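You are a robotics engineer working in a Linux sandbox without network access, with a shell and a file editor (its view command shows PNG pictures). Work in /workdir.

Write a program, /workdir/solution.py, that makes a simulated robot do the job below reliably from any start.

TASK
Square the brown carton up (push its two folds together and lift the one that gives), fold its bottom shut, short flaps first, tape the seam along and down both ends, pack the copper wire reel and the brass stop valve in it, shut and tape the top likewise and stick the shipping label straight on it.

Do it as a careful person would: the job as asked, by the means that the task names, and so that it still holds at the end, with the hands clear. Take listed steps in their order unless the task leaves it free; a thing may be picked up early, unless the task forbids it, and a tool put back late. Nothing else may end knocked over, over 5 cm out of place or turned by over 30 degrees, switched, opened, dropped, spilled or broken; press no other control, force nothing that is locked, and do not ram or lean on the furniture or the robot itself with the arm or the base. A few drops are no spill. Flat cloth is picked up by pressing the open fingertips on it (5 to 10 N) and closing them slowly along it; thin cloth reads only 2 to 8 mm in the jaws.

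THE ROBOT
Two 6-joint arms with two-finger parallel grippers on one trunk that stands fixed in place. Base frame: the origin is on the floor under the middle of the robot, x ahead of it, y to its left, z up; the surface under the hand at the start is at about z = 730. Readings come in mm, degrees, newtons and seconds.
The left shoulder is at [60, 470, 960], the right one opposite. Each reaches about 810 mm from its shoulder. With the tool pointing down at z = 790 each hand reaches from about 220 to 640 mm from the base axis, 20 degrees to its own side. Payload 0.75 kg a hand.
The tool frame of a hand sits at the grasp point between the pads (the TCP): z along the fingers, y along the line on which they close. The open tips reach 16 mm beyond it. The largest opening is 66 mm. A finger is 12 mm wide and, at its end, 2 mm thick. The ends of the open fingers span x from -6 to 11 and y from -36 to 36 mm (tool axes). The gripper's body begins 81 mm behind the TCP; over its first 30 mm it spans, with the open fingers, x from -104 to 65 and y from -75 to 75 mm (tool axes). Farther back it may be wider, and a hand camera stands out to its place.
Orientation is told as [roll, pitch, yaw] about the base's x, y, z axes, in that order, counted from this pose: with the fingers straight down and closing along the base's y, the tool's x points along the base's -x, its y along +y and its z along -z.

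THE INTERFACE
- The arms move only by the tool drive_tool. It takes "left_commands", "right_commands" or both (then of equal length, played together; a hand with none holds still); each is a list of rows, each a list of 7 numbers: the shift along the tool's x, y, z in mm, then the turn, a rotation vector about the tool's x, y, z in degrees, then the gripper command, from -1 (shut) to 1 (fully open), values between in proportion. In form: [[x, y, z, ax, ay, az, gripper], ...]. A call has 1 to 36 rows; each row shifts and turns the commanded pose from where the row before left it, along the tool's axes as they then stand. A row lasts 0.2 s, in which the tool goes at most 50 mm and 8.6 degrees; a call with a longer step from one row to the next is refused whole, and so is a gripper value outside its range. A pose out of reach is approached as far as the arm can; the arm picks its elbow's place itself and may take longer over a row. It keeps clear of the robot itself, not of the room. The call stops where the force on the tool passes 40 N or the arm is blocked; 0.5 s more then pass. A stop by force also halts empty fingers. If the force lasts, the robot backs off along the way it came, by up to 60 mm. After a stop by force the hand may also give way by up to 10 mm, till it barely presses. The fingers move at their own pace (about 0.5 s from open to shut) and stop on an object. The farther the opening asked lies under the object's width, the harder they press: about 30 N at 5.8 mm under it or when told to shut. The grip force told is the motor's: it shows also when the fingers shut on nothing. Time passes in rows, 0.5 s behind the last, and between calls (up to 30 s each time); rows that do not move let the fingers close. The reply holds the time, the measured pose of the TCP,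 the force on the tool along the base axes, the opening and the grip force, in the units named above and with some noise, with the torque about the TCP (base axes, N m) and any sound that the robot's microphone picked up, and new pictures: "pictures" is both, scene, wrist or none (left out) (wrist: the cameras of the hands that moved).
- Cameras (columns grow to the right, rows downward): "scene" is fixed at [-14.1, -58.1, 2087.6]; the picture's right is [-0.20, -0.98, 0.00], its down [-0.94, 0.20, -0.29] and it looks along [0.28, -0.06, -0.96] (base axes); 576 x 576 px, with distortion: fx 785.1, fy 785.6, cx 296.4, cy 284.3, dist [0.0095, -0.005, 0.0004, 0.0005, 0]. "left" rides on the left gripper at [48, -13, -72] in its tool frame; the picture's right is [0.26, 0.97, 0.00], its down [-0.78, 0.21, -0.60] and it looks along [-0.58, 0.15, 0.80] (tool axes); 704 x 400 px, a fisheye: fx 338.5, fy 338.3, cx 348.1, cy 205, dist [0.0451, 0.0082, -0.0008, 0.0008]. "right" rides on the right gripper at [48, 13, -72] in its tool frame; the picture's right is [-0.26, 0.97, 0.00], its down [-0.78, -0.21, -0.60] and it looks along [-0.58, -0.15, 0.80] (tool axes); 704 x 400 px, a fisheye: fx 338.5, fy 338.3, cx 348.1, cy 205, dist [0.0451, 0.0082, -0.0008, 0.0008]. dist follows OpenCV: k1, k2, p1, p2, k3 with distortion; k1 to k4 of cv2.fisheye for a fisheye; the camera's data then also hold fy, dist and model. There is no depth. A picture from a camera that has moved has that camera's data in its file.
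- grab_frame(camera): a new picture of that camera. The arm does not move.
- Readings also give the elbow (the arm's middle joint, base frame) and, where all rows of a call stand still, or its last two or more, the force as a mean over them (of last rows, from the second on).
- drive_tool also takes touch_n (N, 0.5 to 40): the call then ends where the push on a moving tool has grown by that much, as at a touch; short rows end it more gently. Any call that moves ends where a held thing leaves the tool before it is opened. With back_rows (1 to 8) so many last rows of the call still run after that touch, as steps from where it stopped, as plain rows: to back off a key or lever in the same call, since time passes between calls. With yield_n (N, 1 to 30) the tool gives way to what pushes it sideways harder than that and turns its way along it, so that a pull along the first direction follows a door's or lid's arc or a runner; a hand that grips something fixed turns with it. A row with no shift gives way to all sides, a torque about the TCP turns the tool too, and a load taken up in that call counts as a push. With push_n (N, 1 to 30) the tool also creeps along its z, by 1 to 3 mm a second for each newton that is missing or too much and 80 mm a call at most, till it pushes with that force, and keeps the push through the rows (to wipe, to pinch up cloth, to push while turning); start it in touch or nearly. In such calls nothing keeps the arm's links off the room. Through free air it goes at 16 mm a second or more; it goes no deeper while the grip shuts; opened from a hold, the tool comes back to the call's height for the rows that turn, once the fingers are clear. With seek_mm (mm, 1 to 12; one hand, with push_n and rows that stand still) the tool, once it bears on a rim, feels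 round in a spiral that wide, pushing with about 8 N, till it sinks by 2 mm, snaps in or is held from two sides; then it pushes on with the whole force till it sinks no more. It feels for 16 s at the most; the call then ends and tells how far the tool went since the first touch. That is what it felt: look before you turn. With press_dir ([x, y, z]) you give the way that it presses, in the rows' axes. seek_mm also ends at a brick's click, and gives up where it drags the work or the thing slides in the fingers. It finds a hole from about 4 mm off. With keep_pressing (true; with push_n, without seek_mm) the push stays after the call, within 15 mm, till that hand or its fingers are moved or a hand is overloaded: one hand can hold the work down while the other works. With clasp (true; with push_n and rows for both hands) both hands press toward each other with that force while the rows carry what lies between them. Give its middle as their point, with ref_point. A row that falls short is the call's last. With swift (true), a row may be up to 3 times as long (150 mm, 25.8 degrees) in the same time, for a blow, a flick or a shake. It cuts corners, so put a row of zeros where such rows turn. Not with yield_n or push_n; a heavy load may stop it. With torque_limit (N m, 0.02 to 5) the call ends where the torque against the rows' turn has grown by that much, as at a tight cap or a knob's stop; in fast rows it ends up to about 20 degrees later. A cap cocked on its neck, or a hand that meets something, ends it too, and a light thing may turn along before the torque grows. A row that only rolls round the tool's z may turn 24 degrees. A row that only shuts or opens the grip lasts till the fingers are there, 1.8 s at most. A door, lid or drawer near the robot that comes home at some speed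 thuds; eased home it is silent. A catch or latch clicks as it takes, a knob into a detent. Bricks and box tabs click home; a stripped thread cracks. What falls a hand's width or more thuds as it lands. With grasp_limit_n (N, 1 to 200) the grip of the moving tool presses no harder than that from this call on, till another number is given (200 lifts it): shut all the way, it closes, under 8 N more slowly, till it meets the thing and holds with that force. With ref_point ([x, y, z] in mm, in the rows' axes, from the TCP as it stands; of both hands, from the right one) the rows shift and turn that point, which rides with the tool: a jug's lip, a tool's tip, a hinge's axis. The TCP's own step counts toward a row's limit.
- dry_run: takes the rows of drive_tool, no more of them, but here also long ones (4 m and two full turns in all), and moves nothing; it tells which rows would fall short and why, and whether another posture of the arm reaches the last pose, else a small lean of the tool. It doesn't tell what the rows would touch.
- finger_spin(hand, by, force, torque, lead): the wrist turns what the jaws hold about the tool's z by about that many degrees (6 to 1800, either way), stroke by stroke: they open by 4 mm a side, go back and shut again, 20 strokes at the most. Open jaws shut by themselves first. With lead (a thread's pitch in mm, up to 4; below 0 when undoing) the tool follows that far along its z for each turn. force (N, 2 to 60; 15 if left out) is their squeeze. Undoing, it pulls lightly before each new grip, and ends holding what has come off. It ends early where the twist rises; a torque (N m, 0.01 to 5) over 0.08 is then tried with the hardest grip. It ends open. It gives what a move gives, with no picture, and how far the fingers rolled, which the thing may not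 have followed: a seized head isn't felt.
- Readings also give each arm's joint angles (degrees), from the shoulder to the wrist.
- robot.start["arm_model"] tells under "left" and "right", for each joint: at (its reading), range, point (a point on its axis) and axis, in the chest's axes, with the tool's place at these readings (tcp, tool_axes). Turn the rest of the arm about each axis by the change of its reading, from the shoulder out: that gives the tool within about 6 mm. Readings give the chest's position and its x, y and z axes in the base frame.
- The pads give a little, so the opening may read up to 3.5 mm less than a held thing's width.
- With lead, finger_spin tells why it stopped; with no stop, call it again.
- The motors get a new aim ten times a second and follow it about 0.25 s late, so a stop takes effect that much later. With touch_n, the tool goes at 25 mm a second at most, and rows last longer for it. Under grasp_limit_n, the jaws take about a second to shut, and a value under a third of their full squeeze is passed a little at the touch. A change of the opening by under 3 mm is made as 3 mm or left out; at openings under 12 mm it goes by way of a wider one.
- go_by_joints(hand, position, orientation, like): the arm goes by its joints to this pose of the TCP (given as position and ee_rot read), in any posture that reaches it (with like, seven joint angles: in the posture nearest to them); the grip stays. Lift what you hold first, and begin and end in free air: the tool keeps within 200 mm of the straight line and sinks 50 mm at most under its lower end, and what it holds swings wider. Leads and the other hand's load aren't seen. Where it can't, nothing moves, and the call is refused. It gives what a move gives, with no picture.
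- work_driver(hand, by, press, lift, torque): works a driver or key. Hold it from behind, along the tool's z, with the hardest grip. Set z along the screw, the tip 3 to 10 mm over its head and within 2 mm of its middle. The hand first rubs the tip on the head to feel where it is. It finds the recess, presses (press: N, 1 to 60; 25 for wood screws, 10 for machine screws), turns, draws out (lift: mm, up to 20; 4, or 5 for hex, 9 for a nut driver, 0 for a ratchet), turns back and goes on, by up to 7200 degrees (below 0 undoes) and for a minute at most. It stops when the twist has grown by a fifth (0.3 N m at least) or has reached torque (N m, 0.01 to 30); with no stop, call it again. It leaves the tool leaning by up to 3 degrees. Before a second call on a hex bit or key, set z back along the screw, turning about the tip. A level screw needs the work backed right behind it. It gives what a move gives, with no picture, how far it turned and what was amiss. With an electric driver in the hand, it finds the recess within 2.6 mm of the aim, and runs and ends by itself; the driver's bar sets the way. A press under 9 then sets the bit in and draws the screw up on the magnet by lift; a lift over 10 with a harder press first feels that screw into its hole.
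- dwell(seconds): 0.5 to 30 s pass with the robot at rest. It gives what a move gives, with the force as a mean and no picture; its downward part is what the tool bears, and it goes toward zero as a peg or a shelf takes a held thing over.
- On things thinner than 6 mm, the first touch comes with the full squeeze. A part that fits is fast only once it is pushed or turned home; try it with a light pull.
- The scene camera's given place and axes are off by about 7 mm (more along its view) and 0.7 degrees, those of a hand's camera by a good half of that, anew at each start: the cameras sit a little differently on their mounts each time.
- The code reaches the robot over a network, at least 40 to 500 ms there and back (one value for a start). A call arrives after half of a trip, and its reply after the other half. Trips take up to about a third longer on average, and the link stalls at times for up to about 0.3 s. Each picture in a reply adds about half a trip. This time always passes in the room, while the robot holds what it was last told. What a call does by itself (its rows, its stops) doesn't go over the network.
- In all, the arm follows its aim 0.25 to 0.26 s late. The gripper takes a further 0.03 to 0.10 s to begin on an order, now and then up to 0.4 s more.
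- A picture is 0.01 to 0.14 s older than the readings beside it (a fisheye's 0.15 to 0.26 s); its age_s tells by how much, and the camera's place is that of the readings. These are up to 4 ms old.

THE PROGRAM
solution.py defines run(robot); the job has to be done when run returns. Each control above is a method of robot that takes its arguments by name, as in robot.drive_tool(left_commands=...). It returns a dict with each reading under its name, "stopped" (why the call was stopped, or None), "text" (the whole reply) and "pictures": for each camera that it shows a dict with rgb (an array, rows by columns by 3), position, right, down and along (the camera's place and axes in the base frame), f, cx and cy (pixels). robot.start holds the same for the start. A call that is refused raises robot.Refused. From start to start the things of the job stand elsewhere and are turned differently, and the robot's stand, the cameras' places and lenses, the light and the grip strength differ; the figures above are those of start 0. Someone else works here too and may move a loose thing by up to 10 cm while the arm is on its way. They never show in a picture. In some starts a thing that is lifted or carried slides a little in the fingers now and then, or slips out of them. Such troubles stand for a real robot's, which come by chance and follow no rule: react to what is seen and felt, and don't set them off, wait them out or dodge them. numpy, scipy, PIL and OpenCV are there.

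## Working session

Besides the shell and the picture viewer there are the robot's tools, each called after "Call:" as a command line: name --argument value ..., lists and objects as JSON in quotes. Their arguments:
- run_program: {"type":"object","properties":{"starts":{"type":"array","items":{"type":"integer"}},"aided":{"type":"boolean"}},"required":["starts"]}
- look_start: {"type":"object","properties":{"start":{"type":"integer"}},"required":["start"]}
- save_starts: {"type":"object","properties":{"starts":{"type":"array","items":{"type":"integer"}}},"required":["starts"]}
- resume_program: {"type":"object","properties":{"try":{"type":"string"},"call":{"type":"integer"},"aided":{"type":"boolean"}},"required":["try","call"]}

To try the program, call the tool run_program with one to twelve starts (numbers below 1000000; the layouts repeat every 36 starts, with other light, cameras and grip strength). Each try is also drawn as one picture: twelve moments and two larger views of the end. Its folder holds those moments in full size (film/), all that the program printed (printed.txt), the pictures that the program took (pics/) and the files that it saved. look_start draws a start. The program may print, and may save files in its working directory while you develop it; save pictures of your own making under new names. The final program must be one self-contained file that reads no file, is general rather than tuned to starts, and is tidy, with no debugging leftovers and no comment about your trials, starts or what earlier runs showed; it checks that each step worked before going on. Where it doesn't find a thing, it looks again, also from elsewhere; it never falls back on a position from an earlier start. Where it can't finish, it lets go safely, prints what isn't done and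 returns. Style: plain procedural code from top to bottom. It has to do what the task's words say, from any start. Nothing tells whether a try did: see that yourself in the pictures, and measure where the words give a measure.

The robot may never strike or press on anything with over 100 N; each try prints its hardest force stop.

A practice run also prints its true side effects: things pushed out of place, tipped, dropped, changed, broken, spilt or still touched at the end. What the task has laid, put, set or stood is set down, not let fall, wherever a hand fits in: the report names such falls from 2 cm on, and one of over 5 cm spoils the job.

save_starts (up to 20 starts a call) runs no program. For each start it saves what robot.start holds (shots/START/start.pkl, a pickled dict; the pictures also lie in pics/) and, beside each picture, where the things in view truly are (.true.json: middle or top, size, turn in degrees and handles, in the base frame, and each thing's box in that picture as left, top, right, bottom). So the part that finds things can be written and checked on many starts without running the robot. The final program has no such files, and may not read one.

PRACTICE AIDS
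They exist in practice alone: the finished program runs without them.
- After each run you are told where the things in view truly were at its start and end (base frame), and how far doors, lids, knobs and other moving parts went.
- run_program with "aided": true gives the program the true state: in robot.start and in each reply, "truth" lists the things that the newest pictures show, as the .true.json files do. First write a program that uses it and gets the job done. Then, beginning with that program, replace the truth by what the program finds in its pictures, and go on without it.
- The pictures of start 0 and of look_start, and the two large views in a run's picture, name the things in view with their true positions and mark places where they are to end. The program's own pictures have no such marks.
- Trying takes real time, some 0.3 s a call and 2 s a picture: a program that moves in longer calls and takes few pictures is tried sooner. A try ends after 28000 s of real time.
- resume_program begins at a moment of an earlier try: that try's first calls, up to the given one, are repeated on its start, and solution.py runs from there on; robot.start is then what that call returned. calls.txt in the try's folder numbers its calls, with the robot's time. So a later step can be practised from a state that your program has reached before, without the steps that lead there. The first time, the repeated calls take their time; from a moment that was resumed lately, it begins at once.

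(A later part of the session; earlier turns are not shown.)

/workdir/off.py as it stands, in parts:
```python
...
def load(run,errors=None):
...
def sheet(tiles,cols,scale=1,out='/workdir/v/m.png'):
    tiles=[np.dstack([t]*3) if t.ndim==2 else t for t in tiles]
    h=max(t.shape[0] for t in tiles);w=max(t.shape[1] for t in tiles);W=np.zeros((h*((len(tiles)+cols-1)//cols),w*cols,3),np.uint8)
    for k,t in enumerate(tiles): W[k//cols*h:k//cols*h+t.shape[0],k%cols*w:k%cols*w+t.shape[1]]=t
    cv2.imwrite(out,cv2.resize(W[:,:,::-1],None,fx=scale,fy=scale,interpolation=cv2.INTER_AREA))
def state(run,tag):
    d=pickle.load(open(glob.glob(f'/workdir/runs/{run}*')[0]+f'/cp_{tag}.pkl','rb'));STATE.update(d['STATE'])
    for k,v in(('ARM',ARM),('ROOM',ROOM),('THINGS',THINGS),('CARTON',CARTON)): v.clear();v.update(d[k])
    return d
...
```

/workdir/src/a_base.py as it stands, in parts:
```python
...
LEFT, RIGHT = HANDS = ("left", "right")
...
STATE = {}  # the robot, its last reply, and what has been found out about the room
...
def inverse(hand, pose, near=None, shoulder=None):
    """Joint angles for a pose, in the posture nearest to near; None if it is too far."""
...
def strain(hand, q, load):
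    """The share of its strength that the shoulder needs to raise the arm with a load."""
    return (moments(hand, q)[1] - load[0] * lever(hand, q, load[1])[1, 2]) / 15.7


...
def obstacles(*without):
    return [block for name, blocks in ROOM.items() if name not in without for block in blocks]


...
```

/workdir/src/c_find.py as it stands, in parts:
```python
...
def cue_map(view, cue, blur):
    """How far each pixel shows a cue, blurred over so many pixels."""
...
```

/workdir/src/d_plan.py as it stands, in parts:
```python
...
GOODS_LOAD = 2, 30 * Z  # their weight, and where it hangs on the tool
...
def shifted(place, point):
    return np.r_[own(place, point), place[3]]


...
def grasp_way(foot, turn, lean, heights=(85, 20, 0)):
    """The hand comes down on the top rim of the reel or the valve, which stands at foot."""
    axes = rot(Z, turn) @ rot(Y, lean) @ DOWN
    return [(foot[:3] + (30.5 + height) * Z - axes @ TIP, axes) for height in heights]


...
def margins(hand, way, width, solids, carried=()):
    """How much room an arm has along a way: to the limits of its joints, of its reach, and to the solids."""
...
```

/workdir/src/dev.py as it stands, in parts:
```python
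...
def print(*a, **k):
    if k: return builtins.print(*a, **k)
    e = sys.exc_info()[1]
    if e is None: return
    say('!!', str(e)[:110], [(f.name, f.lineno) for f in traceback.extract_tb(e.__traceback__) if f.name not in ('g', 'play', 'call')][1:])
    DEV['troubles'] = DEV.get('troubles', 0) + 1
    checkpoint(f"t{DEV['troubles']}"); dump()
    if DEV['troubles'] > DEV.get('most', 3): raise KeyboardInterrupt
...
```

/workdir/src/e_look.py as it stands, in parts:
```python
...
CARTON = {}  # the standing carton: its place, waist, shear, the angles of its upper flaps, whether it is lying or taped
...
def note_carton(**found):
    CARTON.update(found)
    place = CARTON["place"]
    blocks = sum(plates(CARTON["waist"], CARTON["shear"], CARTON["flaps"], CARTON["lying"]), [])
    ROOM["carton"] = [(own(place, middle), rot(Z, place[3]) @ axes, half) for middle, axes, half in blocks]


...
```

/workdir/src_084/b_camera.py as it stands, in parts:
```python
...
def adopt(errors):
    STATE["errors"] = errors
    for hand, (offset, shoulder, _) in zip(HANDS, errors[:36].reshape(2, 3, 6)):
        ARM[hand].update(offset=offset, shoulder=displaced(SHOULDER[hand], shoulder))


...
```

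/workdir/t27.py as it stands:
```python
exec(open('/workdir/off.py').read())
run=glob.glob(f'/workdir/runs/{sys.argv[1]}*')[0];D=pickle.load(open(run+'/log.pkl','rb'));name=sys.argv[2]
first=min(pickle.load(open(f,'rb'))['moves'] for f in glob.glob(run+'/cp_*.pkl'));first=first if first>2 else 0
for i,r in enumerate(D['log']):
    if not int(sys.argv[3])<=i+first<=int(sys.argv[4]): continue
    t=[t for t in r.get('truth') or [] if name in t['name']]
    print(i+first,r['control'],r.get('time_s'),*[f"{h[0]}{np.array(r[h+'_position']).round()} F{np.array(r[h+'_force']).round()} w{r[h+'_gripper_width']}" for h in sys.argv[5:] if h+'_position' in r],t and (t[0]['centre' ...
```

```bash
cd /workdir && export OMP_NUM_THREADS=1 OPENBLAS_NUM_THREADS=1; sed -n '/== 6/,$p' runs/094_start7/say.txt | cut -c1-250 | head -40; python3 t27.py 094_start7 valve 214 232 right; echo; sed -n '/== 6/,$p' runs/094_start8/say.txt | cut -c1-250 | head -20; python3 t27.py 094_start8 valve 282 298 right; cat t16.py
```

```text
== 6 call 191 t546.1
   look_inside #193 {} [np.float64(0.16), np.float64(0.07)] true [([379.0, 207.0, 749.0], 0), ([290.0, 126.0, 750.0], 0)]
   relay_place #193 [315.  79.   0.] m13
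   spot valve [288. 128. 104.] err [-2.2, 2.1, -11.3] sc 0.85
!! moved #198 brass stop valve [290.0, 126.0, 750.0] 115.0 -> [382.0, 118.0, 750.0] 125.0 tilt 0 hand 109
   spot valve [366. 122. 129.] err [-16.0, 4.4, 3.6] sc 0.59
   spot valve [380. 121. 118.] err [-2.5, 2.8, -7.3] sc 0.84
   spot valve [380. 120. 123.] err [-1.9, 2.2, -2.3] sc 0.85
   spot valve [380. 121. 117.] err [-2.5, 3.3, -8.3] sc 0.87
   pick #210 w 31.1 65.9
   relay_place #210 [315.  79.   0.] m13
   set_down #215 w 47.0 65.9
   spot valve [312.  79. -14.] err [-2.4, 2.0, 2.0] sc 0.86
   spot valve [312.  79. -27.] err [-2.4, 2.0, -10.9] sc 0.87
   pick #224 w 47.0 30.9
!! moved #228 brass stop valve [382.0, -141.0, 758.0] 106.0 -> [406.0, -135.0, 750.0] 104.0 tilt 91 hand 38
   set_down #229 w 47.0 47.0
   look_inside #231 {'valve': [3.0, 5.0, 104]} [np.float64(0.14), np.float64(0.42)] true [([379.0, 207.0, 749.0], 0), ([406.0, -135.0, 750.0], 91)]
   relay_place #231 [315.  79.   0.] m13
   spot reel [376. 211.  18.] err [-3.4, 3.8, -44.0] sc 0.74
   spot reel [376. 210.  28.] err [-2.9, 2.6, -34.5] sc 0.78
   pick #240 w 52.6 65.9
   relay_place #240 [315.  79.   0.] m13
   set_down #245 w 65.7 65.9
   spot reel [312.  77.  37.] err [-3.4, 1.8, -55.9] sc 0.72
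   spot reel [312.  76.  31.] err [-3.4, 1.2, -61.9] sc 0.74
   pick #254 w 65.7 53.1
!! moved #258 copper wire reel [439.0, -136.0, 782.0] -141.0 -> [469.0, -151.0, 764.0] -111.0 tilt 90 hand 48
   set_down #259 w 65.7 65.7
   look_inside #265 {'valve': [66.0, -25.0, 50]} [np.float64(0.25), np.float64(0.44)] true [([469.0, -151.0, 764.0], 90), ([403.0, -134.0, 750.0], 91)]
!! the reel is not in the carton [('pack', 1829)]
== t1 call 265 t714.4
   seen True [401.5, -137.6] yaw 5.2 sh 0 fl [  1.  -7. -34. -27.] sc 0.44 err [-1.0, 2.9, 0.2] true sh -2 [  0.   0. -25. -27.] z52
   spot label [530. 187. -94.] err [-2.3, 4.5, 0.2] sc 0.84
   spot gun [ 511. -472.   14.] err [3.9, 4.9, 0.6] sc 0.86
   look_inside #307 {'valve': [64.0, -25.0, 49]} [np.float64(0.26), np.float64(0.46)] true [([469.0, -151.0, 764.0], 90), ([403.0, -134.0, 750.0], 91)]
   spot reel False  sc 0.26
   spot reel False  sc 0.26
   spot reel False  sc 0.27
!! the reel is nowhere to be seen [('pack', 1822), ('find', 1351)]
214 drive_tool 590.9 r[ 398. -472. 1092.] F[1. 1. 0.] w65.9 ([314.0, 77.0, 750.0], 164.0, 0)  
215 drive_tool 593.1 r[ 398. -472. 1092.] F[ 2. -0.  0.] w65.9 ([314.0, 77.0, 750.0], 164.0, 0)  
216 drive_tool 596.9 r[ 398. -472. 1092.] F[ 2. -0.  0.] w65.9 ([314.0, 77.0, 750.0], 164.0, 0)  
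217 drive_tool 602.7 r[316.  72. 858.] F[-0. -2.  2.] w65.9 ([314.0, 77.0, 750.0], 164.0, 0)  
218 grab_frame None ([314.0, 77.0, 750.0], 164.0, 0)  
219 drive_tool 604.3 r[316.  72. 858.] F[ 1.  2. -0.] w65.9 ([314.0, 77.0, 750.0], 164.0, 0)  
220 drive_tool 606.4 r[316.  71. 794.] F[1. 1. 2.] w65.9 ([314.0, 77.0, 750.0], 164.0, 0)  
221 grab_frame None ([314.0, 77.0, 750.0], 164.0, 0)  
222 drive_tool 608.5 r[316.  71. 775.] F[0. 1. 4.] w65.9 ([314.0, 77.0, 750.0], 164.0, 0)  
223 drive_tool 610.2 r[315.  70. 773.] F[-3. -6.  5.] w30.9 ([315.0, 77.0, 750.0], 165.0, 0)  
224 drive_tool 612.6 r[315.  72. 858.] F[ 1.  2. -8.] w30.9 ([315.0, 79.0, 835.0], 165.0, 0)  
225 drive_tool 618.2 r[ 386. -144.  986.] F[ 7.  8. -1.] w30.9 ([381.0, -142.0, 962.0], 106.0, 20)  
226 drive_tool 621.6 r[ 387. -144.  808.] F[1. 1. 1.] w30.9 ([381.0, -142.0, 784.0], 106.0, 20)  
227 drive_tool 624.1 r[ 388. -144.  783.] F[ 2.  0. -0.] w30.9 ([382.0, -141.0, 758.0], 106.0, 20)  
228 drive_tool 625.6 r[ 387. -145.  781.] F[1. 1. 2.] w47.0 ([406.0, -135.0, 750.0], 104.0, 91)  
229 drive_tool 629.4 r[ 388. -143.  986.] F[ 1.  0. -4.] w47.0 ([406.0, -135.0, 750.0], 104.0, 91)  
230 drive_tool 633.7 r[ 403. -136.  944.] F[-7. -8. -2.] w65.9 ([406.0, -135.0, 750.0], 104.0, 91)  
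231 grab_frame None ([406.0, -135.0, 750.0], 104.0, 91)  
232 drive_tool 640.0 r[ 400. -471. 1091.] F[ 6. -0.  3.] w65.9 ([406.0, -135.0, 750.0], 104.0, 91)  

== 6 call 279 t780.5
   look_inside #281 {} [np.float64(0.17), np.float64(0.08)] true [([417.0, 96.0, 749.0], 0), ([327.0, 80.0, 750.0], 0)]
   spot valve [324.  79. -28.] err [-2.6, -1.4, -17.9] sc 0.81
   spot valve [324.  79. -19.] err [-2.6, -0.9, -8.9] sc 0.81
   pick #290 w 66.0 30.4
!! moved #295 brass stop valve [369.0, -124.0, 757.0] 107.0 -> [399.0, -117.0, 750.0] 101.0 tilt 91 hand 243
   set_down #295 w 66.0 46.5
   look_inside #299 {'valve': [-1.0, 24.0, 101]} [np.float64(0.12), np.float64(0.44)] true [([417.0, 96.0, 749.0], 0), ([399.0, -117.0, 750.0], 91)]
   relay_place #299 [315.  55.   0.] m13
   spot reel [413.  94.  -2.] err [-3.8, -1.7, 4.6] sc 0.71
   spot reel [413.  95.   4.] err [-3.8, -1.1, 10.6] sc 0.66
   pick #308 w 53.0 66.0
   relay_place #308 [315.  55.   0.] m13
   set_down #313 w 66.0 66.0
   spot reel [314.  54.  -6.] err [-3.6, -1.6, -35.0] sc 0.73
!! moved #318 copper wire reel [318.0, 56.0, 749.0] 29.0 -> [349.0, 0.0, 749.0] 30.0 tilt 0 hand 81
   spot reel [344.  -1.  -6.] err [-4.8, -1.2, -36.0] sc 0.75
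!! the right hand cannot get at the reel [('pack', 1826), ('pick', 1782), ('hover_over', 1643), ('way_for', 1778)]
== t2 call 320 t867.0
   seen True [398.8, -140.3] yaw 6.3 sh 0 fl [ -1.   0. -25. -28.] sc 0.48 err [-3.2, -1.8, 0.3] true sh -1 [  0.   0. -24. -28.] z52
282 drive_tool 789.0 r[ 401. -137.  948.] F[-7. -8. -1.] w65.7 ([327.0, 80.0, 750.0], -10.0, 0)  
283 drive_tool 793.7 r[318.  76. 863.] F[-2.  1.  2.] w65.7 ([327.0, 80.0, 750.0], -10.0, 0)  
284 grab_frame None ([327.0, 80.0, 750.0], -10.0, 0)  
285 drive_tool 795.1 r[318.  75. 861.] F[1. 3. 1.] w65.7 ([327.0, 80.0, 750.0], -10.0, 0)  
286 drive_tool 797.2 r[318.  75. 799.] F[-0.  1.  2.] w65.7 ([327.0, 80.0, 750.0], -10.0, 0)  
287 grab_frame None ([327.0, 80.0, 750.0], -10.0, 0)  
288 drive_tool 798.9 r[317.  74. 778.] F[-1. -2.  2.] w65.7 ([327.0, 80.0, 750.0], -10.0, 0)  
289 drive_tool 800.6 r[316.  76. 778.] F[-2. -3.  4.] w30.4 ([324.0, 80.0, 751.0], 8.0, 4)  
290 drive_tool 802.8 r[318.  72. 860.] F[ 0.  1. -8.] w30.4 ([326.0, 77.0, 833.0], 8.0, 4)  
291 drive_tool 808.8 r[ 366. -129.  990.] F[ 8.  6. -2.] w30.4 ([363.0, -125.0, 962.0], 107.0, 13)  
292 drive_tool 812.0 r[ 367. -128.  811.] F[2. 1. 0.] w30.4 ([364.0, -125.0, 784.0], 108.0, 13)  
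293 drive_tool 814.5 r[ 369. -128.  787.] F[2. 1. 1.] w30.6 ([365.0, -124.0, 760.0], 108.0, 6)  
294 drive_tool 815.9 r[ 369. -128.  785.] F[1. 2. 2.] w46.5 ([369.0, -124.0, 757.0], 107.0, 12)  
295 drive_tool 819.5 r[ 368. -130.  991.] F[ 1.  0. -5.] w46.5 ([399.0, -117.0, 750.0], 101.0, 91)  
296 drive_tool 822.6 r[ 401. -138.  947.] F[-8. -9. -2.] w66.0 ([399.0, -117.0, 750.0], 101.0, 91)  
297 grab_frame None ([399.0, -117.0, 750.0], 101.0, 91)  
298 drive_tool 826.3 r[ 381. -149.  949.] F[9. 7. 0.] w66.0 ([399.0, -117.0, 750.0], 101.0, 91)  
exec(open('/workdir/off.py').read())
run=sys.argv[1];d=state(run,sys.argv[2]);V,_=load(run,d['STATE']['errors']);a,b=int(sys.argv[3]),int(sys.argv[4])
V=[v for v in V if a<=v['index']<=b];print([(v['index'],v['camera']) for v in V])
sheet([v['rgb'] if v['camera']!='scene' else cv2.resize(v['rgb'][130:380,80:520],(704,400)) for v in V],3,float(sys.argv[5]) if len(sys.argv)>5 else 0.7)
```

```bash
cd /workdir && export OMP_NUM_THREADS=1 OPENBLAS_NUM_THREADS=1; cat t30.py; cat off.py; cat > t34.py <<'E'
exec(open('/workdir/off.py').read())
d=state(glob.glob('runs/094_start7')[0],'6')
place=CARTON['place'];print(place,CARTON['flaps'])
for x in (-29,-20,0,22,29):
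  for lean in (0,-10,-20):
    print(f'x {x:4d} lean {lean:4d}',end=' ')
    for turn in range(0,360,15):
        m=max(min(margins(RIGHT,grasp_way(shifted(place,[x,y,6]),place[3]+turn,lean,(205,60,25,0)),47,obstacles('table'))) for y in (0,12,-12,24,-24))
        print(f'{m:3.0f}' if m>0 else '  .',end='')
    print()
print('pick');
for foot in ([315,79,730,0],[327,80,730,0],[315,55,730,0],[360,60,730,0]):
  for lean in (0,-10,-20,-30):
    print(foot[:2],f'lean {lean:4d}',end=' ')
    for turn in range(0,360,15):
        way=grasp_way(np.array(foot,float),turn,lean);q=inverse(RIGHT,way[-1])
        m=-1 if q is None else min(500*(0.985-strain(RIGHT,q,GOODS_LOAD)),*margins(RIGHT,way,66,obstacles('table','valve','reel')))
        print(f'{m:3.0f}' if m>0 else '  .',end='')
    print()
E
python3 t34.py
```

```text
exec(open('/workdir/off.py').read())
d=state('093_start0','6');adopt(STATE['errors']);del ROOM['reel'],ROOM['valve'];P=CARTON['place']
loc=lambda w:((w[-1][0]+w[-1][1]@TIP-P[:3])@rot(Z,P[3]))[:2].round()
for lean in (0,-20,-30):
    t=time.time()
    w=packing_way('reel',{},60,lean);reel=np.r_[(w[-1][0]+w[-1][1]@TIP)[:2],736,0];print(lean,'reel',loc(w),round(STATE['margin']))
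    for a in range(0,180,30):
        THINGS['valve'][3]=a
        w=packing_way('valve',{'reel':reel},60,lean);print('  ',loc(w),round(STATE['margin']),end=';')
    print()
    for a in range(0,180,30):
        THINGS['valve'][3]=a
        w=packing_way('valve',{},60,lean);v=np.r_[(w[-1][0]+w[-1][1]@TIP)[:2],736,a+azimuth(-w[-1][1][:,0])-60];print('  ',loc(w),round(wrap(v[3]-P[3]-90,180)),end='')
        w=packing_way('reel',{'valve':v},60,lean);print(loc(w),round(STATE['margin']),end=';')
    print(time.time()-t)
"""offline helpers: exec this, then V=load(run)"""
import glob,json,pickle,sys,time
for f in sorted(glob.glob('/workdir/src/[a-z]_*.py')): exec(compile(open(f).read(),f,'exec'))
np.set_printoptions(precision=1,suppress=True,linewidth=200)
def reset():
    adopt(np.zeros(42))
    for h in HANDS: ARM[h].update(offset=np.zeros(6),jaws=66,**EMPTY)
def load(run,errors=None):
    reset();D=pickle.load(open(f'/workdir/runs/{run}/log.pkl','rb'));V=[];truth={};pics={}
    if errors is not None: adopt(errors)
    for f in sorted(glob.glob(f'/workdir/runs/{run}/pics/*.json')):
        if 'true' in f: continue
        c=json.load(open(f));pics[(f.split('_')[-1][:-5],*np.round(c['position'],1),c['age_s'])]=f[:-5]+'.png'
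    for i,r in enumerate(D['log']):
        if 'left_position' in r: STATE['reply']=r
        for t in r.get('truth') or []: truth[t['name'].replace('brown carton ','')]=t
        if r['control']!='grab_frame': continue
        for n,p in r['pics'].items():
            f=pics[(n,*np.round(p['position'],1),p['age_s'])]
            u,_,v=np.linalg.svd(np.column_stack([p['right'],p['down'],p['along']]))
            for h in HANDS: ARM[h]['carried']=r['arm'][h]['carried']
            V.append(settle_view(dict(p,rgb=cv2.imread(f)[:,:,::-1].copy(),camera=n,maps={},given=(np.array(p['position']),u@v),joints={h:read_joints(h) for h in HANDS},jaws={h:opening(h) for h in HANDS},file=f,index=i,truth=dict(truth))))
    return V,truth
def sheet(tiles,cols,scale=1,out='/workdir/v/m.png'):
    tiles=[np.dstack([t]*3) if t.ndim==2 else t for t in tiles]
    h=max(t.shape[0] for t in tiles);w=max(t.shape[1] for t in tiles);W=np.zeros((h*((len(tiles)+cols-1)//cols),w*cols,3),np.uint8)
    for k,t in enumerate(tiles): W[k//cols*h:k//cols*h+t.shape[0],k%cols*w:k%cols*w+t.shape[1]]=t
    cv2.imwrite(out,cv2.resize(W[:,:,::-1],None,fx=scale,fy=scale,interpolation=cv2.INTER_AREA))
def state(run,tag):
    d=pickle.load(open(glob.glob(f'/workdir/runs/{run}*')[0]+f'/cp_{tag}.pkl','rb'));STATE.update(d['STATE'])
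    for k,v in(('ARM',ARM),('ROOM',ROOM),('THINGS',THINGS),('CARTON',CARTON)): v.clear();v.update(d[k])
    return d
_roomiest=roomiest
def roomiest(*a):
    r=_roomiest(*a);STATE['margin']=r[1];return rTraceback (most recent call last):
  File "/workdir/t34.py", line 2, in <module>
    d=state(glob.glob('runs/094_start7')[0],'6')
  File "<string>", line 30, in state
IndexError: list index out of range
```

```bash
cd /workdir && export OMP_NUM_THREADS=1 OPENBLAS_NUM_THREADS=1; sed -i "s|d=state(glob.glob('runs/094_start7')\[0\],'6')|d=state('094_start7','6');adopt(STATE['errors'])|" t34.py; python3 t34.py; cat runs/094_start7/printed.txt | tail -20 | cut -c1-400
```

```text
[ 402.2 -137.9  730.     5. ] [  0.   0. -32. -27.]
x  -29 lean    0   9  6  8  4  2  1  1  .  0  3  .  .  1  .  .  .  0  1  1  .  0  6  6  5
x  -29 lean  -10   .  .  .  .  .  .  5  2  5  1  1  .  4  .  1  .  9  5  3  .  .  .  4  2
x  -29 lean  -20   1  .  .  .  .  .  5  5  8 12  3  4  3  4  1  . 13  9  5  .  .  .  .  .
x  -20 lean    0   9  6  8  4  2  1  1  .  1  2  1  .  3  .  1  .  2  2  1  .  0  6  6  5
x  -20 lean  -10   7  2  6  6  3  4  5  2  5  4  1  .  0  .  1  .  9  5  3  .  .  6  4  2
x  -20 lean  -20   1  .  .  .  .  1  9  5  8 12  3  4  3  4  1  . 13 12 10  1  .  .  .  .
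x    0 lean    0   1  .  .  4  2  1  1  .  1  4  .  .  1  .  .  .  2  2  1  .  0  6  .  .
x    0 lean  -10   7  2  6 13 11  4  5  2  5 13  6  2  7  2  4  3  9  5  3  .  .  7  4  2
x    0 lean  -20   3  4  3 12 14 11  9  5  8 12  3  4  3  4  1  5 13 12 10  6  8 12  1  4
x   22 lean    0   5  .  .  0  2  1  1  .  1  4  8  6  9  5  6  5  2  2  1  .  0  0  .  .
x   22 lean  -10   2  .  2  2 11  4  5  2  1  4  6  2  7  2  2  4  1  4  3  .  .  2  2  .
x   22 lean  -20   3  4  3 12 18 11  9  .  .  .  .  .  .  .  .  .  .  . 10  6  8 12  1  4
x   29 lean    0   1  .  .  3  0  1  1  .  1  4  8  6  9  5  6  6  2  2  1  .  0  3  .  .
x   29 lean  -10   4  .  1  1 10  4  5  .  .  .  6  2  .  .  .  .  .  .  3  .  .  1  1  .
x   29 lean  -20   3  4  3 12 18  9  5  .  .  .  .  .  1  .  .  .  .  .  5  6  8 12  1  4
pick
[315, 79] lean    0   .  .  .  .  .  .  .  .  .  .  .  .  .  .  .  .  .  .  .  .  .  .  .  .
[315, 79] lean  -10   .  .  .  .  .  .  .  .  .  .  .  .  .  .  .  .  .  .  .  .  .  .  .  .
[315, 79] lean  -20   .  1  8 14 16 16 12  6  .  .  .  .  .  .  .  .  .  .  .  .  .  .  .  .
[315, 79] lean  -30   . 13 17 12  2  .  .  .  .  .  .  .  .  .  .  .  .  .  .  .  .  .  .  .
[327, 80] lean    0   .  .  .  .  .  .  .  .  .  .  .  .  .  .  .  .  .  .  .  .  .  .  .  .
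[327, 80] lean  -10   .  .  .  .  .  .  .  .  .  .  .  .  .  .  .  .  .  .  .  .  .  .  .  .
[327, 80] lean  -20   .  .  4  9 11 10  7  0  .  .  .  .  .  .  .  .  .  .  .  .  .  .  .  .
[327, 80] lean  -30   .  9 17 12  .  .  .  .  .  .  .  .  .  .  .  .  .  .  .  .  .  .  .  .
[315, 55] lean    0   .  .  .  .  .  .  .  .  .  .  .  .  .  .  0  1  .  .  .  .  .  .  .  .
[315, 55] lean  -10   2  2  .  .  5 11 10  7  4  .  .  .  .  .  .  .  .  .  .  .  .  .  .  .
[315, 55] lean  -20   6  3  .  .  .  0  4  2  .  0  .  .  .  .  .  .  .  .  .  .  .  .  .  0
[315, 55] lean  -30   9  2  .  .  .  .  .  .  .  .  .  .  .  .  .  .  .  .  .  .  .  .  .  2
[360, 60] lean    0   .  .  .  .  .  .  .  .  .  .  .  .  .  .  .  .  .  .  .  .  .  .  .  .
[360, 60] lean  -10   .  .  .  .  .  .  .  .  .  .  .  .  .  .  .  .  .  .  .  .  .  .  .  .
[360, 60] lean  -20   .  0  .  1  .  1  4  1  .  .  .  .  .  .  .  .  .  .  .  .  .  .  .  .
[360, 60] lean  -30   0  2  .  .  .  .  .  .  .  .  .  .  .  .  .  .  .  .  .  .  .  .  .  .
```

```bash
cd /workdir && export OMP_NUM_THREADS=1 OPENBLAS_NUM_THREADS=1; cat > t35.py <<'E'
exec(open('/workdir/off.py').read())
d=state('094_start7','6');adopt(STATE['errors'])
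place=CARTON['place'];note_carton(flaps=np.array([0,0,-25,-26.]))
for w in (66,47):
 for x in (-32,-24,0,24,32):
  for lean in (0,-10,-20,-30):
    print(f'w {w} x {x:4d} lean {lean:4d}',end=' ')
    for y in range(-48,49,8):
        m,t=max((min(margins(RIGHT,grasp_way(shifted(place,[x,y,6]),place[3]+turn,lean,(205,60,25,0)),w,obstacles('table'))),turn) for turn in range(0,360,15))
        print(f'{m:3.0f}@{t:3d}' if m>0 else '      .',end='')
    print()
E
python3 t35.py
```

```text
w 66 x  -32 lean    0       .  1@ 90  1@ 90      .      .  2@135  8@  0  3@315      .      .  0@270  2@270      .
w 66 x  -32 lean  -10   1@270  2@270  1@270  2@270  2@240  3@330  7@240  4@135  2@ 90  1@ 90  2@ 90  1@ 90  2@ 90
w 66 x  -32 lean  -20   2@270  6@255  6@240 11@240 11@240  4@240  3@180  2@ 90  4@135  8@120  6@120  6@105  2@ 90
w 66 x  -32 lean  -30  10@255 12@240 11@240  3@240  1@270      .      .      .  2@ 90  1@150  7@135  7@120 10@105
w 66 x  -24 lean    0       .  1@ 90  1@ 90  0@ 75      .  2@ 45  8@  0  3@315      .      .  0@270  2@270      .
w 66 x  -24 lean  -10   1@270  2@270  1@270  2@270  2@315  5@330  8@240  3@240  3@ 90  1@ 90  3@ 90  1@ 90  2@ 90
w 66 x  -24 lean  -20   6@270  6@270  8@270 11@240 11@240  4@240  3@180  2@ 90  4@135  8@ 90  7@ 90  6@ 90  4@ 90
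w 66 x  -24 lean  -30  14@255 12@240 11@240  3@240  1@270      .      .      .  2@ 90  1@150  7@135  7@120 10@105
w 66 x    0 lean    0       .  1@ 90  1@ 90  0@ 75      .  2@ 45  1@ 45  3@315      .      .  0@270  2@270      .
w 66 x    0 lean  -10   1@270  2@270  1@270  2@270  2@225  9@315  8@240  8@ 45  3@ 90  1@ 90  3@ 90  1@ 90  2@ 90
w 66 x    0 lean  -20   6@270  6@270  8@270 11@240 11@240  4@240  3@  0  4@ 60 11@ 60 10@ 60  7@ 90  6@ 90  4@ 90
w 66 x    0 lean  -30  14@255  9@255  3@240      .  2@315      .      .      .  2@ 90  4@ 60  5@ 60  9@ 75 14@ 75
w 66 x   24 lean    0       .  1@ 90  1@ 90  0@ 75      .  2@135  8@180  3@225      .      .  0@270  2@270      .
w 66 x   24 lean  -10   1@270  2@270  1@270  2@270  2@225  3@ 60  7@ 60  6@150  3@ 90  1@ 90  3@ 90  1@ 90  2@ 90
w 66 x   24 lean  -20   6@270  6@270  8@270  8@270  4@315  2@270  3@  0  4@ 60 11@ 60 10@ 60  7@ 90  6@ 90  4@ 90
w 66 x   24 lean  -30  10@285  7@300  7@315  1@330  2@315      .      .      .  2@ 45  4@ 60 11@ 60 12@ 60 14@ 75
w 66 x   32 lean    0       .  1@ 90  1@ 90      .      .  2@ 45  8@180  3@225      .      .  0@270  2@270      .
w 66 x   32 lean  -10   1@270  2@270  1@270  2@270  2@315  4@315  7@ 60  4@ 45  2@ 90  1@ 90  2@ 90  1@ 90  2@ 90
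w 66 x   32 lean  -20   2@270  6@285  6@300  8@300  4@315  2@270  3@  0  4@ 60 11@ 60 10@ 60  6@ 60  6@ 75  2@ 90
w 66 x   32 lean  -30  10@285  7@300  7@315  1@330  2@315      .      .      .  2@ 45  4@ 60 11@ 60 12@ 60 10@ 75
w 47 x  -32 lean    0       .  1@ 90  1@ 90  1@ 60  0@  0  2@135  8@  0  3@315      .  0@135  0@270  2@270      .
w 47 x  -32 lean  -10   1@270  2@270  1@270  2@270  2@240  3@330  7@240  4@135  2@ 90  1@135  2@ 90  1@ 90  2@ 90
w 47 x  -32 lean  -20   2@270  7@240  6@240 11@240 11@240  4@240  3@180  2@ 90  4@135  9@135  6@120  6@120  2@ 90
w 47 x  -32 lean  -30  10@255 17@240 11@240  3@240  1@270      .      .      .  2@ 90  1@150  7@135  7@120 10@105
w 47 x  -24 lean    0       .  1@ 90  1@ 90  2@ 60  0@180  2@ 45  8@  0  3@315      .  2@240  0@270  2@270      .
w 47 x  -24 lean  -10   1@270  2@270  1@270  2@270  2@315  5@330  8@240  3@240  3@ 90  1@ 45  3@ 90  1@ 90  2@ 90
w 47 x  -24 lean  -20   6@270  7@240  8@270 11@240 11@240  4@240  3@180  2@ 90  4@135 11@135  7@ 90  6@ 90  4@ 90
w 47 x  -24 lean  -30  16@255 17@240 11@240  3@240  1@270      .      .      .  2@ 90  1@150  7@135  7@120 10@105
w 47 x    0 lean    0       .  1@ 90  1@ 90  2@ 60  0@  0  2@ 45  1@ 45  3@315      .  2@240  0@270  2@270      .
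w 47 x    0 lean  -10   1@270  2@270  1@270  2@270  2@225  9@315  8@240  8@ 45  3@ 90  1@ 45  3@ 90  1@ 90  2@ 90
w 47 x    0 lean  -20   6@270  7@300  8@270 11@240 11@240  4@240  3@  0  4@ 60 11@ 60 11@ 45  7@ 90  6@ 90  4@ 90
w 47 x    0 lean  -30  16@255  9@255  3@240      .  2@315      .      .      .  2@ 90  4@ 60  5@ 60  9@ 75 16@ 75
w 47 x   24 lean    0       .  1@ 90  1@ 90  2@ 60  0@180  2@135  8@180  3@225      .  2@240  0@270  2@270      .
w 47 x   24 lean  -10   1@270  2@270  1@270  2@270  2@225  3@ 60  7@ 60  6@150  3@ 90  1@135  3@ 90  1@ 90  2@ 90
w 47 x   24 lean  -20   6@270  7@300  8@270 11@315  4@315  2@270  3@  0  4@ 60 11@ 60 11@ 45  7@ 90  6@ 90  4@ 90
w 47 x   24 lean  -30  10@285  7@315  7@315  1@330  2@315      .      .      .  2@ 45  4@ 60 11@ 60 17@ 60 16@ 75
w 47 x   32 lean    0       .  1@ 90  1@ 90  0@120  0@180  2@ 45  8@180  3@225      .  1@240  0@270  2@270      .
w 47 x   32 lean  -10   1@270  2@270  1@270  2@270  2@315  4@315  7@ 60  4@ 45  2@ 90  1@ 45  2@ 90  1@ 90  2@ 90
w 47 x   32 lean  -20   2@270  7@300  6@300  9@315  4@315  2@270  3@  0  4@ 60 11@ 60 10@ 60  6@ 60  6@ 60  2@ 90
w 47 x   32 lean  -30  10@285  7@315  7@315  1@330  2@315      .      .      .  2@ 45  4@ 60 11@ 60 17@ 60 10@ 75
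```

```bash
cd /workdir && export OMP_NUM_THREADS=1 OPENBLAS_NUM_THREADS=1; cat > t36.py <<'E'
exec(open('/workdir/off.py').read())
tiles=[]
for run,idx in (('094_start7',(193,231,261,263)),('094_start8',(281,297))):
    d=state(run,'6');V,_=load(run,d['STATE']['errors'])
    for v in V:
        if v['index'] in idx and v['camera']=='right':
            m=np.dstack([cue_map(v,c,1) for c in ('red','yellow','grey')])
            tiles+=[v['rgb'][40:340,180:520],(255*m).astype(np.uint8)[40:340,180:520]]
sheet(tiles,4,1)
E
python3 t36.py
```

```text
(no output)
```

View /workdir/v/m.png

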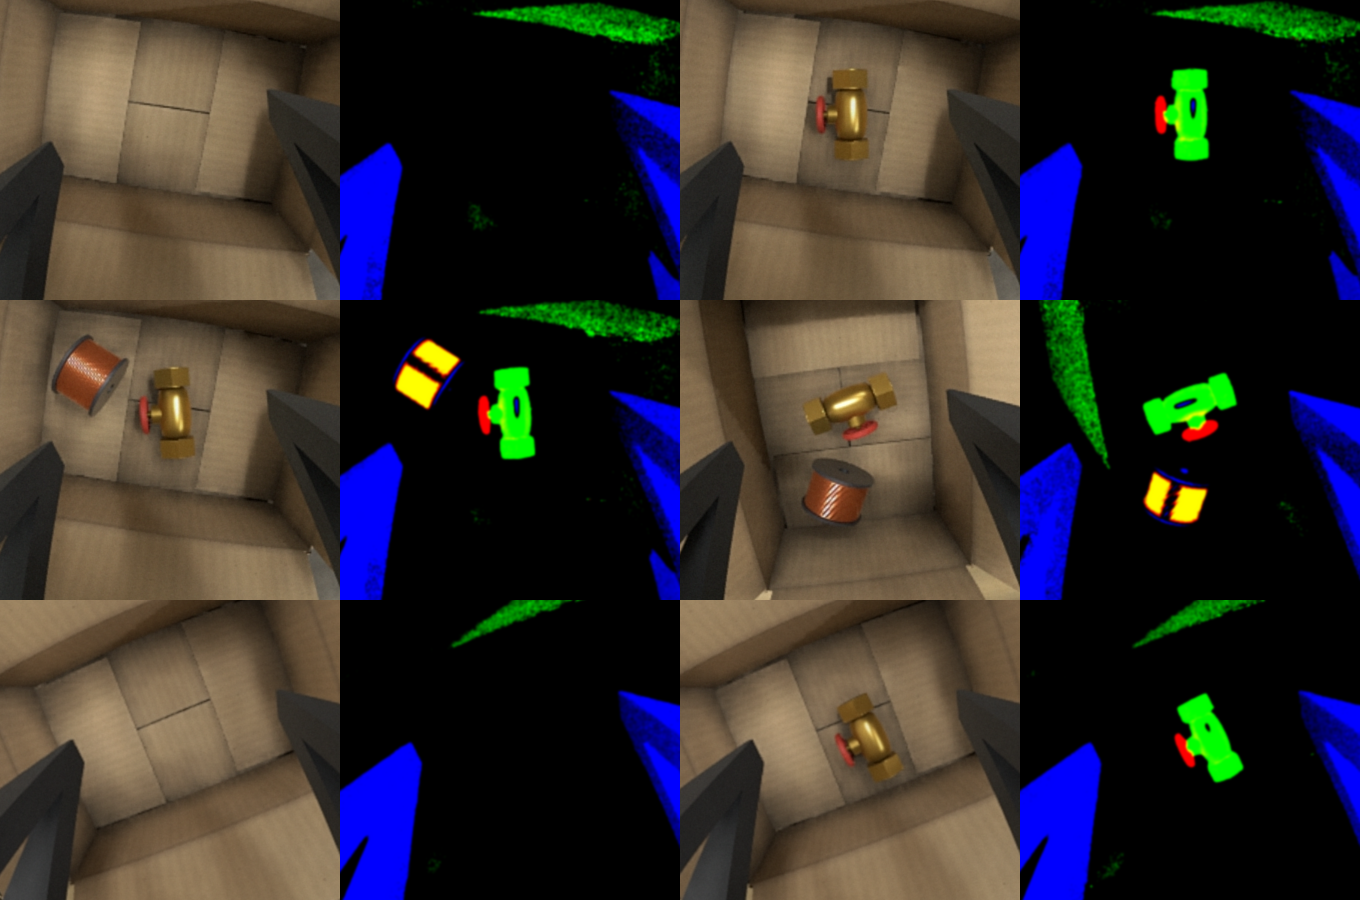

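```bash
cd /workdir && export OMP_NUM_THREADS=1 OPENBLAS_NUM_THREADS=1; grep -h "spot flat" runs/09[0-4]*/say.txt | awk '{print $NF}' | sort | uniq -c | tr '\n' ';'; echo; sed -n '/== 1 /,/== 2 /p' runs/094_start8/say.txt | cut -c1-200; sed -n '/== 1 /,/== 2 /p' runs/094_start6/say.txt | cut -c1-200; cat t33.py; sed -n '/== 6 /,/== 7 /p' runs/094_start5/say.txt | cut -c1-200
```

```text
      1 0.31;      1 0.32;      2 0.34;      1 0.36;      1 0.37;      1 0.42;      1 0.43;      1 0.45;      2 0.46;      3 0.47;      2 0.48;      1 0.49;      3 0.50;      2 0.51;      1 0.52;      3 0.53;      3 0.54;      4 0.55;      6 0.56;      8 0.57;      5 0.58;      1 0.59;      4 0.60;      6 0.61;      2 0.62;      1 0.63;      2 0.64;      1 0.65;      1 0.66;      1 0.67;      1 0.68;      1 0.69;      1 0.71;      1 0.76;
== 1 call 33 t60.5
   work_place #33 [ 415. -110.    0.] m25
   standing_place #33 [ 380. -170.   25.] m18
   spot flat carton [ 490. -122. -104.] err [-2.5, 1.0, -0.1] sc 0.50
   squaring_place #38 [ 370. -180. -100.] m15
   spot flat carton [ 487. -119. -104.] err [-5.9, 4.4, 0.1] sc 0.36
   slide #47 w 66.0 0.0
   spot flat carton [ 441. -150. -104.] err [-2.2, -0.1, -0.3] sc 0.55
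   spot flat carton [ 438. -155. -105.] err [-4.9, -4.6, -0.6] sc 0.34
   slide #61 w 66.0 0.0
   spot flat carton [ 410. -162. -104.] err [-6.8, 0.9, 0.8] sc 0.54
   spot flat carton False  sc 0.32
   slide #72 w 66.0 0.0
   spot flat carton [ 414. -163. -104.] err [-2.7, -0.2, 0.7] sc 0.51
   spot flat carton False  sc 0.31
   slide #83 w 66.0 0.0
   spot flat carton [ 414. -164. -104.] err [-2.7, -0.5, 0.7] sc 0.51
   spot flat carton [ 412. -168. -105.] err [-5.1, -4.6, 0.1] sc 0.34
   slide #97 w 66.0 0.0
!! the carton would not slide to where there is room [('erect', 1876), ('make_room', 1540)]
== t1 call 97 t282.2
   spot label [541. 120. -95.] err [-3.3, 0.1, 0.3] sc 0.81
   spot gun [ 514. -479.   -5.] err [-1.6, 1.4, -0.4] sc 0.76
   spot flat carton [ 398. -173. -105.] err [-2.5, -0.1, 0.3] sc 0.57
   spot reel [414.  95. -17.] err [-2.6, -1.1, -9.8] sc 0.61
   spot valve [324.  79.  -9.] err [-2.6, -0.9, 1.0] sc 0.67
   work_place #129 [ 415. -110.    0.] m25
   standing_place #129 [ 380. -170.   25.] m18
   spot flat carton [ 395. -171. -105.] err [-5.2, 1.9, 0.4] sc 0.53
   spot flat carton [ 399. -172. -105.] err [-0.8, 0.9, 0.3] sc 0.37
   feel_table #140 [1.2, 1.4]
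   span #142 368.3
   span #143 340.9
   span #147 162.4
   seen True [380.5, -169.5] yaw 26.8 sh 10 fl [0. 0. 0. 0.] sc 0.43 err [-0.5, -1.0, -0.2] true sh 9 [ 0. -0.  0.  0.] z126
== 2 call 154 t424.6
== 1 call 33 t66.0
   relay_place #33 [315.  67.   0.] m13
   spot valve [396.  20.   6.] err [-3.2, -1.9, 4.0] sc 0.87
   spot valve [396.  20.  -1.] err [-3.2, -2.5, -3.0] sc 0.89
   pick #42 w 31.3 65.9
   relay_place #42 [315.  67.   0.] m13
   set_down #47 w 47.5 65.9
   work_place #47 [ 415. -110.    0.] m25
   standing_place #47 [ 380. -200.   30.] m18
   spot flat carton [ 415. -130.  -90.] err [-5.1, 0.1, -0.3] sc 0.54
   squaring_place #51 [ 370. -150. -100.] m12
   spot flat carton [ 414. -129.  -90.] err [-6.2, 1.1, -0.4] sc 0.56
   slide #58 w 0.0 0.0
   spot flat carton [ 379. -147.  -99.] err [-4.1, -0.2, -0.2] sc 0.56
   spot flat carton [ 378. -148.  -99.] err [-5.1, -1.3, 0.3] sc 0.55
   feel_table #68 [0.6, 0.2]
   #69 t180.1 stopped in row 7 (right hand): the force on the tool passed its limit at 40 N (the readings are from after the stop); th 
!! a move was cut short (stopped in row 7 (right hand): the force on the tool passed its limit at 40 N (the readi [('erect', 1877), ('square_up', 1552), ('go', 281)]
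== t1 call 71 t182.0
   spot label [513. 103. -90.] err [-1.8, -2.4, -0.3] sc 0.86
   spot flat carton [ 379. -149.  -99.] err [-4.1, -2.0, -0.1] sc 0.76
   spot valve [ 314.   66. -128.] err [-2.1, -1.1, -5.7] sc 0.69
   spot reel [310. 152.  23.] err [-0.7, -0.8, -56.3] sc 0.73
   spot gun [ 438. -509.    4.] err [-6.3, -1.2, -0.6] sc 0.75
   work_place #103 [ 415. -110.    0.] m25
   standing_place #103 [ 380. -200.   30.] m18
   spot flat carton [ 379. -148.  -99.] err [-4.1, -0.6, -0.2] sc 0.61
   squaring_place #108 [ 360. -160. -100.] m12
   spot flat carton [ 377. -147.  -99.] err [-5.8, 0.1, 0.3] sc 0.56
   slide #115 w 0.0 0.0
   spot flat carton [ 369. -160.  -99.] err [-3.7, -0.7, -0.7] sc 0.61
   spot flat carton [ 370. -161.  -99.] err [-3.4, -1.7, -0.7] sc 0.66
   feel_table #125 [0.4, 0.3]
   span #127 368.8
   span #128 341.4
   span #132 162.0
   seen True [378.6, -198.4] yaw 31.0 sh 11 fl [0. 0. 0. 0.] sc 0.45 err [-4.4, -2.9, -1.0] true sh 10 [0. 0. 0. 0.] z126
== 2 call 139 t344.8
"""t33.py RUN A B: fingertips in the true flat carton's axes"""
exec(open('/workdir/off.py').read())
run=glob.glob(f'/workdir/runs/{sys.argv[1]}*')[0];D=pickle.load(open(run+'/log.pkl','rb'));reset();tr={}
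cps=sorted(pickle.load(open(f,'rb'))['moves'] for f in glob.glob(run+'/cp_*.pkl'));first=cps[0] if cps and cps[0]>2 else 0
for i,r in enumerate(D['log']):
    n=i+first
    for t in r.get('truth') or []: tr[t['name'].replace('brown carton ','')]=dict(t,n=n)
    if not int(sys.argv[2])<=n<=int(sys.argv[3]) or r['control'] in('grab_frame','start'): continue
    STATE['reply']=r
    for h in HANDS: ARM[h].update(r['arm'][h])
    c=tr['brown carton'];R=rot(Z,c['yaw']);o=np.r_[c['centre'][:2],TABLE]
    print(f"#{n}",c['centre'],c['yaw'],c['tilt'],tr['left wall'].get('now'),*[f"{h[0]} aim{((aimed(h)[0]+aimed(h)[1]@FOLD_EDGE-o)@R).round()} is{(actual(h,FOLD_EDGE)-o)@R} F{np.array(r[h+'_force']).round()}" for h in HANDS],r.get('heard') or '')
== 6 call 193 t576.3
   look_inside #195 {} [np.float64(0.15), np.float64(0.07)] true [([313.0, 93.0, 749.0], 0), ([496.0, 127.0, 750.0], 0)]
   spot reel [314.  95.  10.] err [0.7, 2.4, 9.6] sc 0.72
   spot reel [314.  95.  10.] err [1.2, 2.4, 9.6] sc 0.76
   pick #204 w 65.6 53.1
   set_down #209 w 65.6 65.9
   look_inside #211 {'reel': [23.0, 12.0, 5]} [np.float64(0.69), np.float64(0.07)] true [([424.0, -128.0, 755.0], 5), ([496.0, 127.0, 750.0], 0)]
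   relay_place #211 [315.  67.   0.] m13
   spot valve [499. 131. -85.] err [2.8, 4.4, 4.2] sc 0.84
   spot valve [499. 131. -93.] err [2.8, 4.4, -3.7] sc 0.90
!! moved #220 shipping label [565.0, 136.0, 805.0] -89.0 -> [568.0, 136.0, 817.0] -89.0 tilt 0 hand 87
   pick #220 w 30.7 65.9
   relay_place #220 [315.  67.   0.] m13
!! moved #221 shipping label [568.0, 136.0, 817.0] -89.0 -> [565.0, 136.0, 805.0] -89.0 tilt 0 hand 261
   set_down #225 w 46.7 65.9
   spot valve [315.  64.  37.] err [2.0, 3.2, 14.9] sc 0.71
!! moved #230 brass stop valve [313.0, 61.0, 750.0] -158.0 -> [392.0, 18.0, 750.0] -156.0 tilt 0 hand 105
   spot valve [393.  21.  24.] err [1.2, 3.4, -0.1] sc 0.70
!! the right hand cannot get at the valve [('pack', 1826), ('pick', 1782), ('hover_over', 1643), ('way_for', 1778)]
== t1 call 232 t671.4
   seen True [403.5, -139.1] yaw 4.7 sh 0 fl [ -1.  -2. -27. -29.] sc 0.37 err [2.5, 3.9, -0.3] true sh -1 [  0.   0. -27. -28.] z52
   spot gun [ 478. -464.    7.] err [4.9, 3.8, 0.1] sc 0.81
   spot valve [395.  22.  17.] err [2.9, 4.0, -7.0] sc 0.79
   spot label [567. 140. -89.] err [2.1, 4.0, -0.1] sc 0.86
   look_inside #270 {'reel': [23.0, 11.0, 5]} [np.float64(0.7), np.float64(0.09)] true [([424.0, -128.0, 755.0], 5), ([392.0, 18.0, 750.0], 0)]
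   relay_place #270 [315.  67.   0.] m13
   spot valve [394.  23.  29.] err [2.3, 4.6, 4.9] sc 0.78
   spot valve [394.  22.  11.] err [2.3, 4.0, -13.0] sc 0.83
   pick #279 w 31.0 65.9
   relay_place #279 [315.  67.   0.] m13
   set_down #284 w 47.0 65.9
   spot valve [310.  67. 116.] err [0.9, 1.0, -11.3] sc 0.79
   spot valve [310.  68. 133.] err [1.5, 2.1, 5.6] sc 0.90
   pick #293 w 47.0 30.1
   set_down #298 w 47.0 45.8
   look_inside #300 {'valve': [-31.0, -23.0, 113], 'reel': [23.0, 11.0, 5]} [np.float64(0.7), np.float64(0.76)] true [([424.0, -128.0, 755.0], 5), ([370.0, -166.0, 757.0], 5)]
   seen True [403.5, -139.5] yaw 4.5 sh 0 fl [ -1.  -2. -27. -29.] sc 0.36 err [2.5, 3.5, -0.5] true sh -1 [  0.   0. -27. -28.] z52
== 7 call 304 t841.0
```

```bash
cd /workdir && export OMP_NUM_THREADS=1 OPENBLAS_NUM_THREADS=1; python3 t33.py 094_start6 67 69 | cut -c1-260; python3 t33.py 094_start6 125 128| cut -c1-260; for r in 094_start5 094_start7 094_start8 093_start0 093_start4; do n=$(grep feel_table runs/$r/say.txt | tail -1 | sed 's/.*#\([0-9]*\).*/\1/'); echo $r; python3 t33.py $r $n $((n+2)) | cut -c1-260; done; grep -A3 "^69\b\|^ *69 " runs/094_start6/calls.txt | cut -c1-300 | head
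```

```text
#67 [383.0, -147.0, 732.0] -99.0 0 2.0 l aim[-119.  -20.   19.] is[-119.6  -20.8   18.5] F[-2.  3.  3.] r aim[271. -21.  19.] is[271.5 -24.9  18.4] F[-3.  0.  3.] 
#68 [383.0, -147.0, 732.0] -99.0 0 2.0 l aim[-119.  -20.    2.] is[-119.6  -19.7    4.3] F[-8. 11. 12.] r aim[271. -21.   2.] is[271.9 -21.7   3.4] F[-11.  -4.  25.] 
#69 [383.0, -147.0, 732.0] -99.0 0 2.0 l aim[-106.  -20.    4.] is[-113.3  -12.5    5.2] F[ 1. -2.  0.] r aim[258. -21.   4.] is[269.3 -19.6   5.4] F[-2.  1.  6.] 
#125 [373.0, -159.0, 732.0] -98.0 0 2.0 l aim[-119.  -18.    2.] is[-121.7  -19.5    4.8] F[-9. 14. 17.] r aim[271. -23.   2.] is[271.3 -23.    4.6] F[-10.  -2.  24.] 
#126 [375.0, -154.0, 732.0] -99.0 0 2.0 l aim[-100.  -21.    4.] is[-109.8  -13.9    5.1] F[-6. 12. 10.] r aim[264. -19.   4.] is[262.5 -17.2   5.5] F[-2. -0.  2.] 
#127 [374.0, -154.0, 733.0] -98.0 0 2.0 l aim[-104.  -19.    4.] is[-106.8  -11.7    5.3] F[ 6. 14.  8.] r aim[266. -23.   4.] is[261.9 -21.4   6.6] F[ -3. -16.  -2.] 
#128 [369.0, -177.0, 738.0] -99.0 3 45.8 l aim[-110.  -19.    6.] is[-107.8  -12.5   16.5] F[ 1. 14.  2.] r aim[226. -17. 102.] is[222.  -13.8 104.8] F[ -3. -12.   3.] 
094_start5
#55 [430.0, -106.0, 732.0] -95.0 0 2.0 l aim[-125.  -13.    2.] is[-126.6  -11.2    5.6] F[-10.  11.  16.] r aim[265. -15.   2.] is[266.4 -17.4   5.5] F[-15.  -6.  30.] 
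#56 [431.0, -101.0, 732.0] -96.0 0 2.0 l aim[-107.  -15.    4.] is[-116.1   -7.8    4.7] F[-7. 10. 10.] r aim[257. -11.   4.] is[257.3  -8.2   7. ] F[-4. -0.  1.] 
#57 [430.0, -100.0, 732.0] -95.0 0 2.0 l aim[-109.  -12.    4.] is[-112.6   -6.7    4.9] F[ 1. 17.  6.] r aim[261. -14.   4.] is[256.  -10.3   7.8] F[  0. -14.   1.] 
094_start7
#55 [391.0, -127.0, 732.0] -89.0 0 2.0 l aim[-124.  -16.    2.] is[-124.4  -17.7    5.3] F[-10.  11.  16.] r aim[266. -12.   2.] is[266.9 -15.    6.1] F[-16.  -3.  30.] 
#56 [393.0, -123.0, 732.0] -90.0 0 2.0 l aim[-106.  -20.    4.] is[-113.2  -14.5    4.8] F[-6. 11. 10.] r aim[257. -10.   4.] is[257.8 -10.9   5. ] F[-1.  0. -2.] 
#57 [392.0, -123.0, 732.0] -89.0 0 2.0 l aim[-110.  -17.    4.] is[-110.7  -10.5    5. ] F[ 2. 17.  8.] r aim[260. -14.   4.] is[257.7 -12.7   6.5] F[  2. -16.  -3.] 
094_start8
#140 [400.0, -173.0, 732.0] -105.0 0 2.0 l aim[-120.  -22.    2.] is[-121.9  -23.2    3.5] F[-4.  6. 12.] r aim[270. -20.   2.] is[270.5 -21.6   3.3] F[-5.  0.  8.] 
#141 [400.0, -173.0, 732.0] -105.0 0 2.0 l aim[-107.  -22.    4.] is[-119.3  -16.8    4.4] F[-10.  16.  11.] r aim[257. -20.   4.] is[270.5 -20.    4.2] F[-18. -18.  27.] 
#142 [401.0, -167.0, 732.0] -104.0 0 2.0 l aim[-105.  -20.    4.] is[-107.   -16.1    5.1] F[ 0. 17.  6.] r aim[265. -24.   4.] is[261.2 -24.8   6.5] F[ -7. -14.   1.] 
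093_start0
#70 [370.0, -160.0, 732.0] -91.0 0 2.0 l aim[-120.  -12.    2.] is[-120.8  -12.5    7.7] F[-12.  19.  22.] r aim[270. -12.   2.] is[269.9 -13.5   6.2] F[-17.  -2.  31.] 
#71 [371.0, -157.0, 732.0] -91.0 0 2.0 l aim[-104.  -13.    5.] is[-108.7   -6.5    4.9] F[-5. 10.  5.] r aim[260. -13.   5.] is[260.6 -13.1   5.2] F[ 3. -2. -4.] 
#72 [372.0, -159.0, 732.0] -91.0 0 2.0 l aim[-109.  -14.    4.] is[-109.    -6.6    5. ] F[ 4. 17.  6.] r aim[261. -14.   4.] is[259.7 -14.1   5.8] F[  3. -19.  -3.] 
093_start4
#79 [382.0, -151.0, 732.0] -101.0 0 2.0 l aim[-122.  -15.    2.] is[-124.3  -13.8    3.5] F[-8. 11. 13.] r aim[268. -11.   2.] is[268.8 -11.1   3.2] F[-9. -5. 24.] 
#80 [382.0, -147.0, 732.0] -101.0 0 2.0 l aim[-105.  -14.    5.] is[-110.7   -9.5    5.1] F[-4.  8.  3.] r aim[259. -11.   5.] is[258.8  -8.2   5.6] F[-2. -2.  2.] 
#81 [383.0, -148.0, 733.0] -101.0 0 2.0 l aim[-109.  -15.    4.] is[-110.6   -9.4    5.9] F[ 5. 14.  2.] r aim[261. -12.   4.] is[258.2  -9.2   6.6] F[ -4. -16.  -2.] 
69 180.1 s drive_tool
70 181.0 s go_by_joints
71 182.0 s go_by_joints
72 184.9 s drive_tool
```

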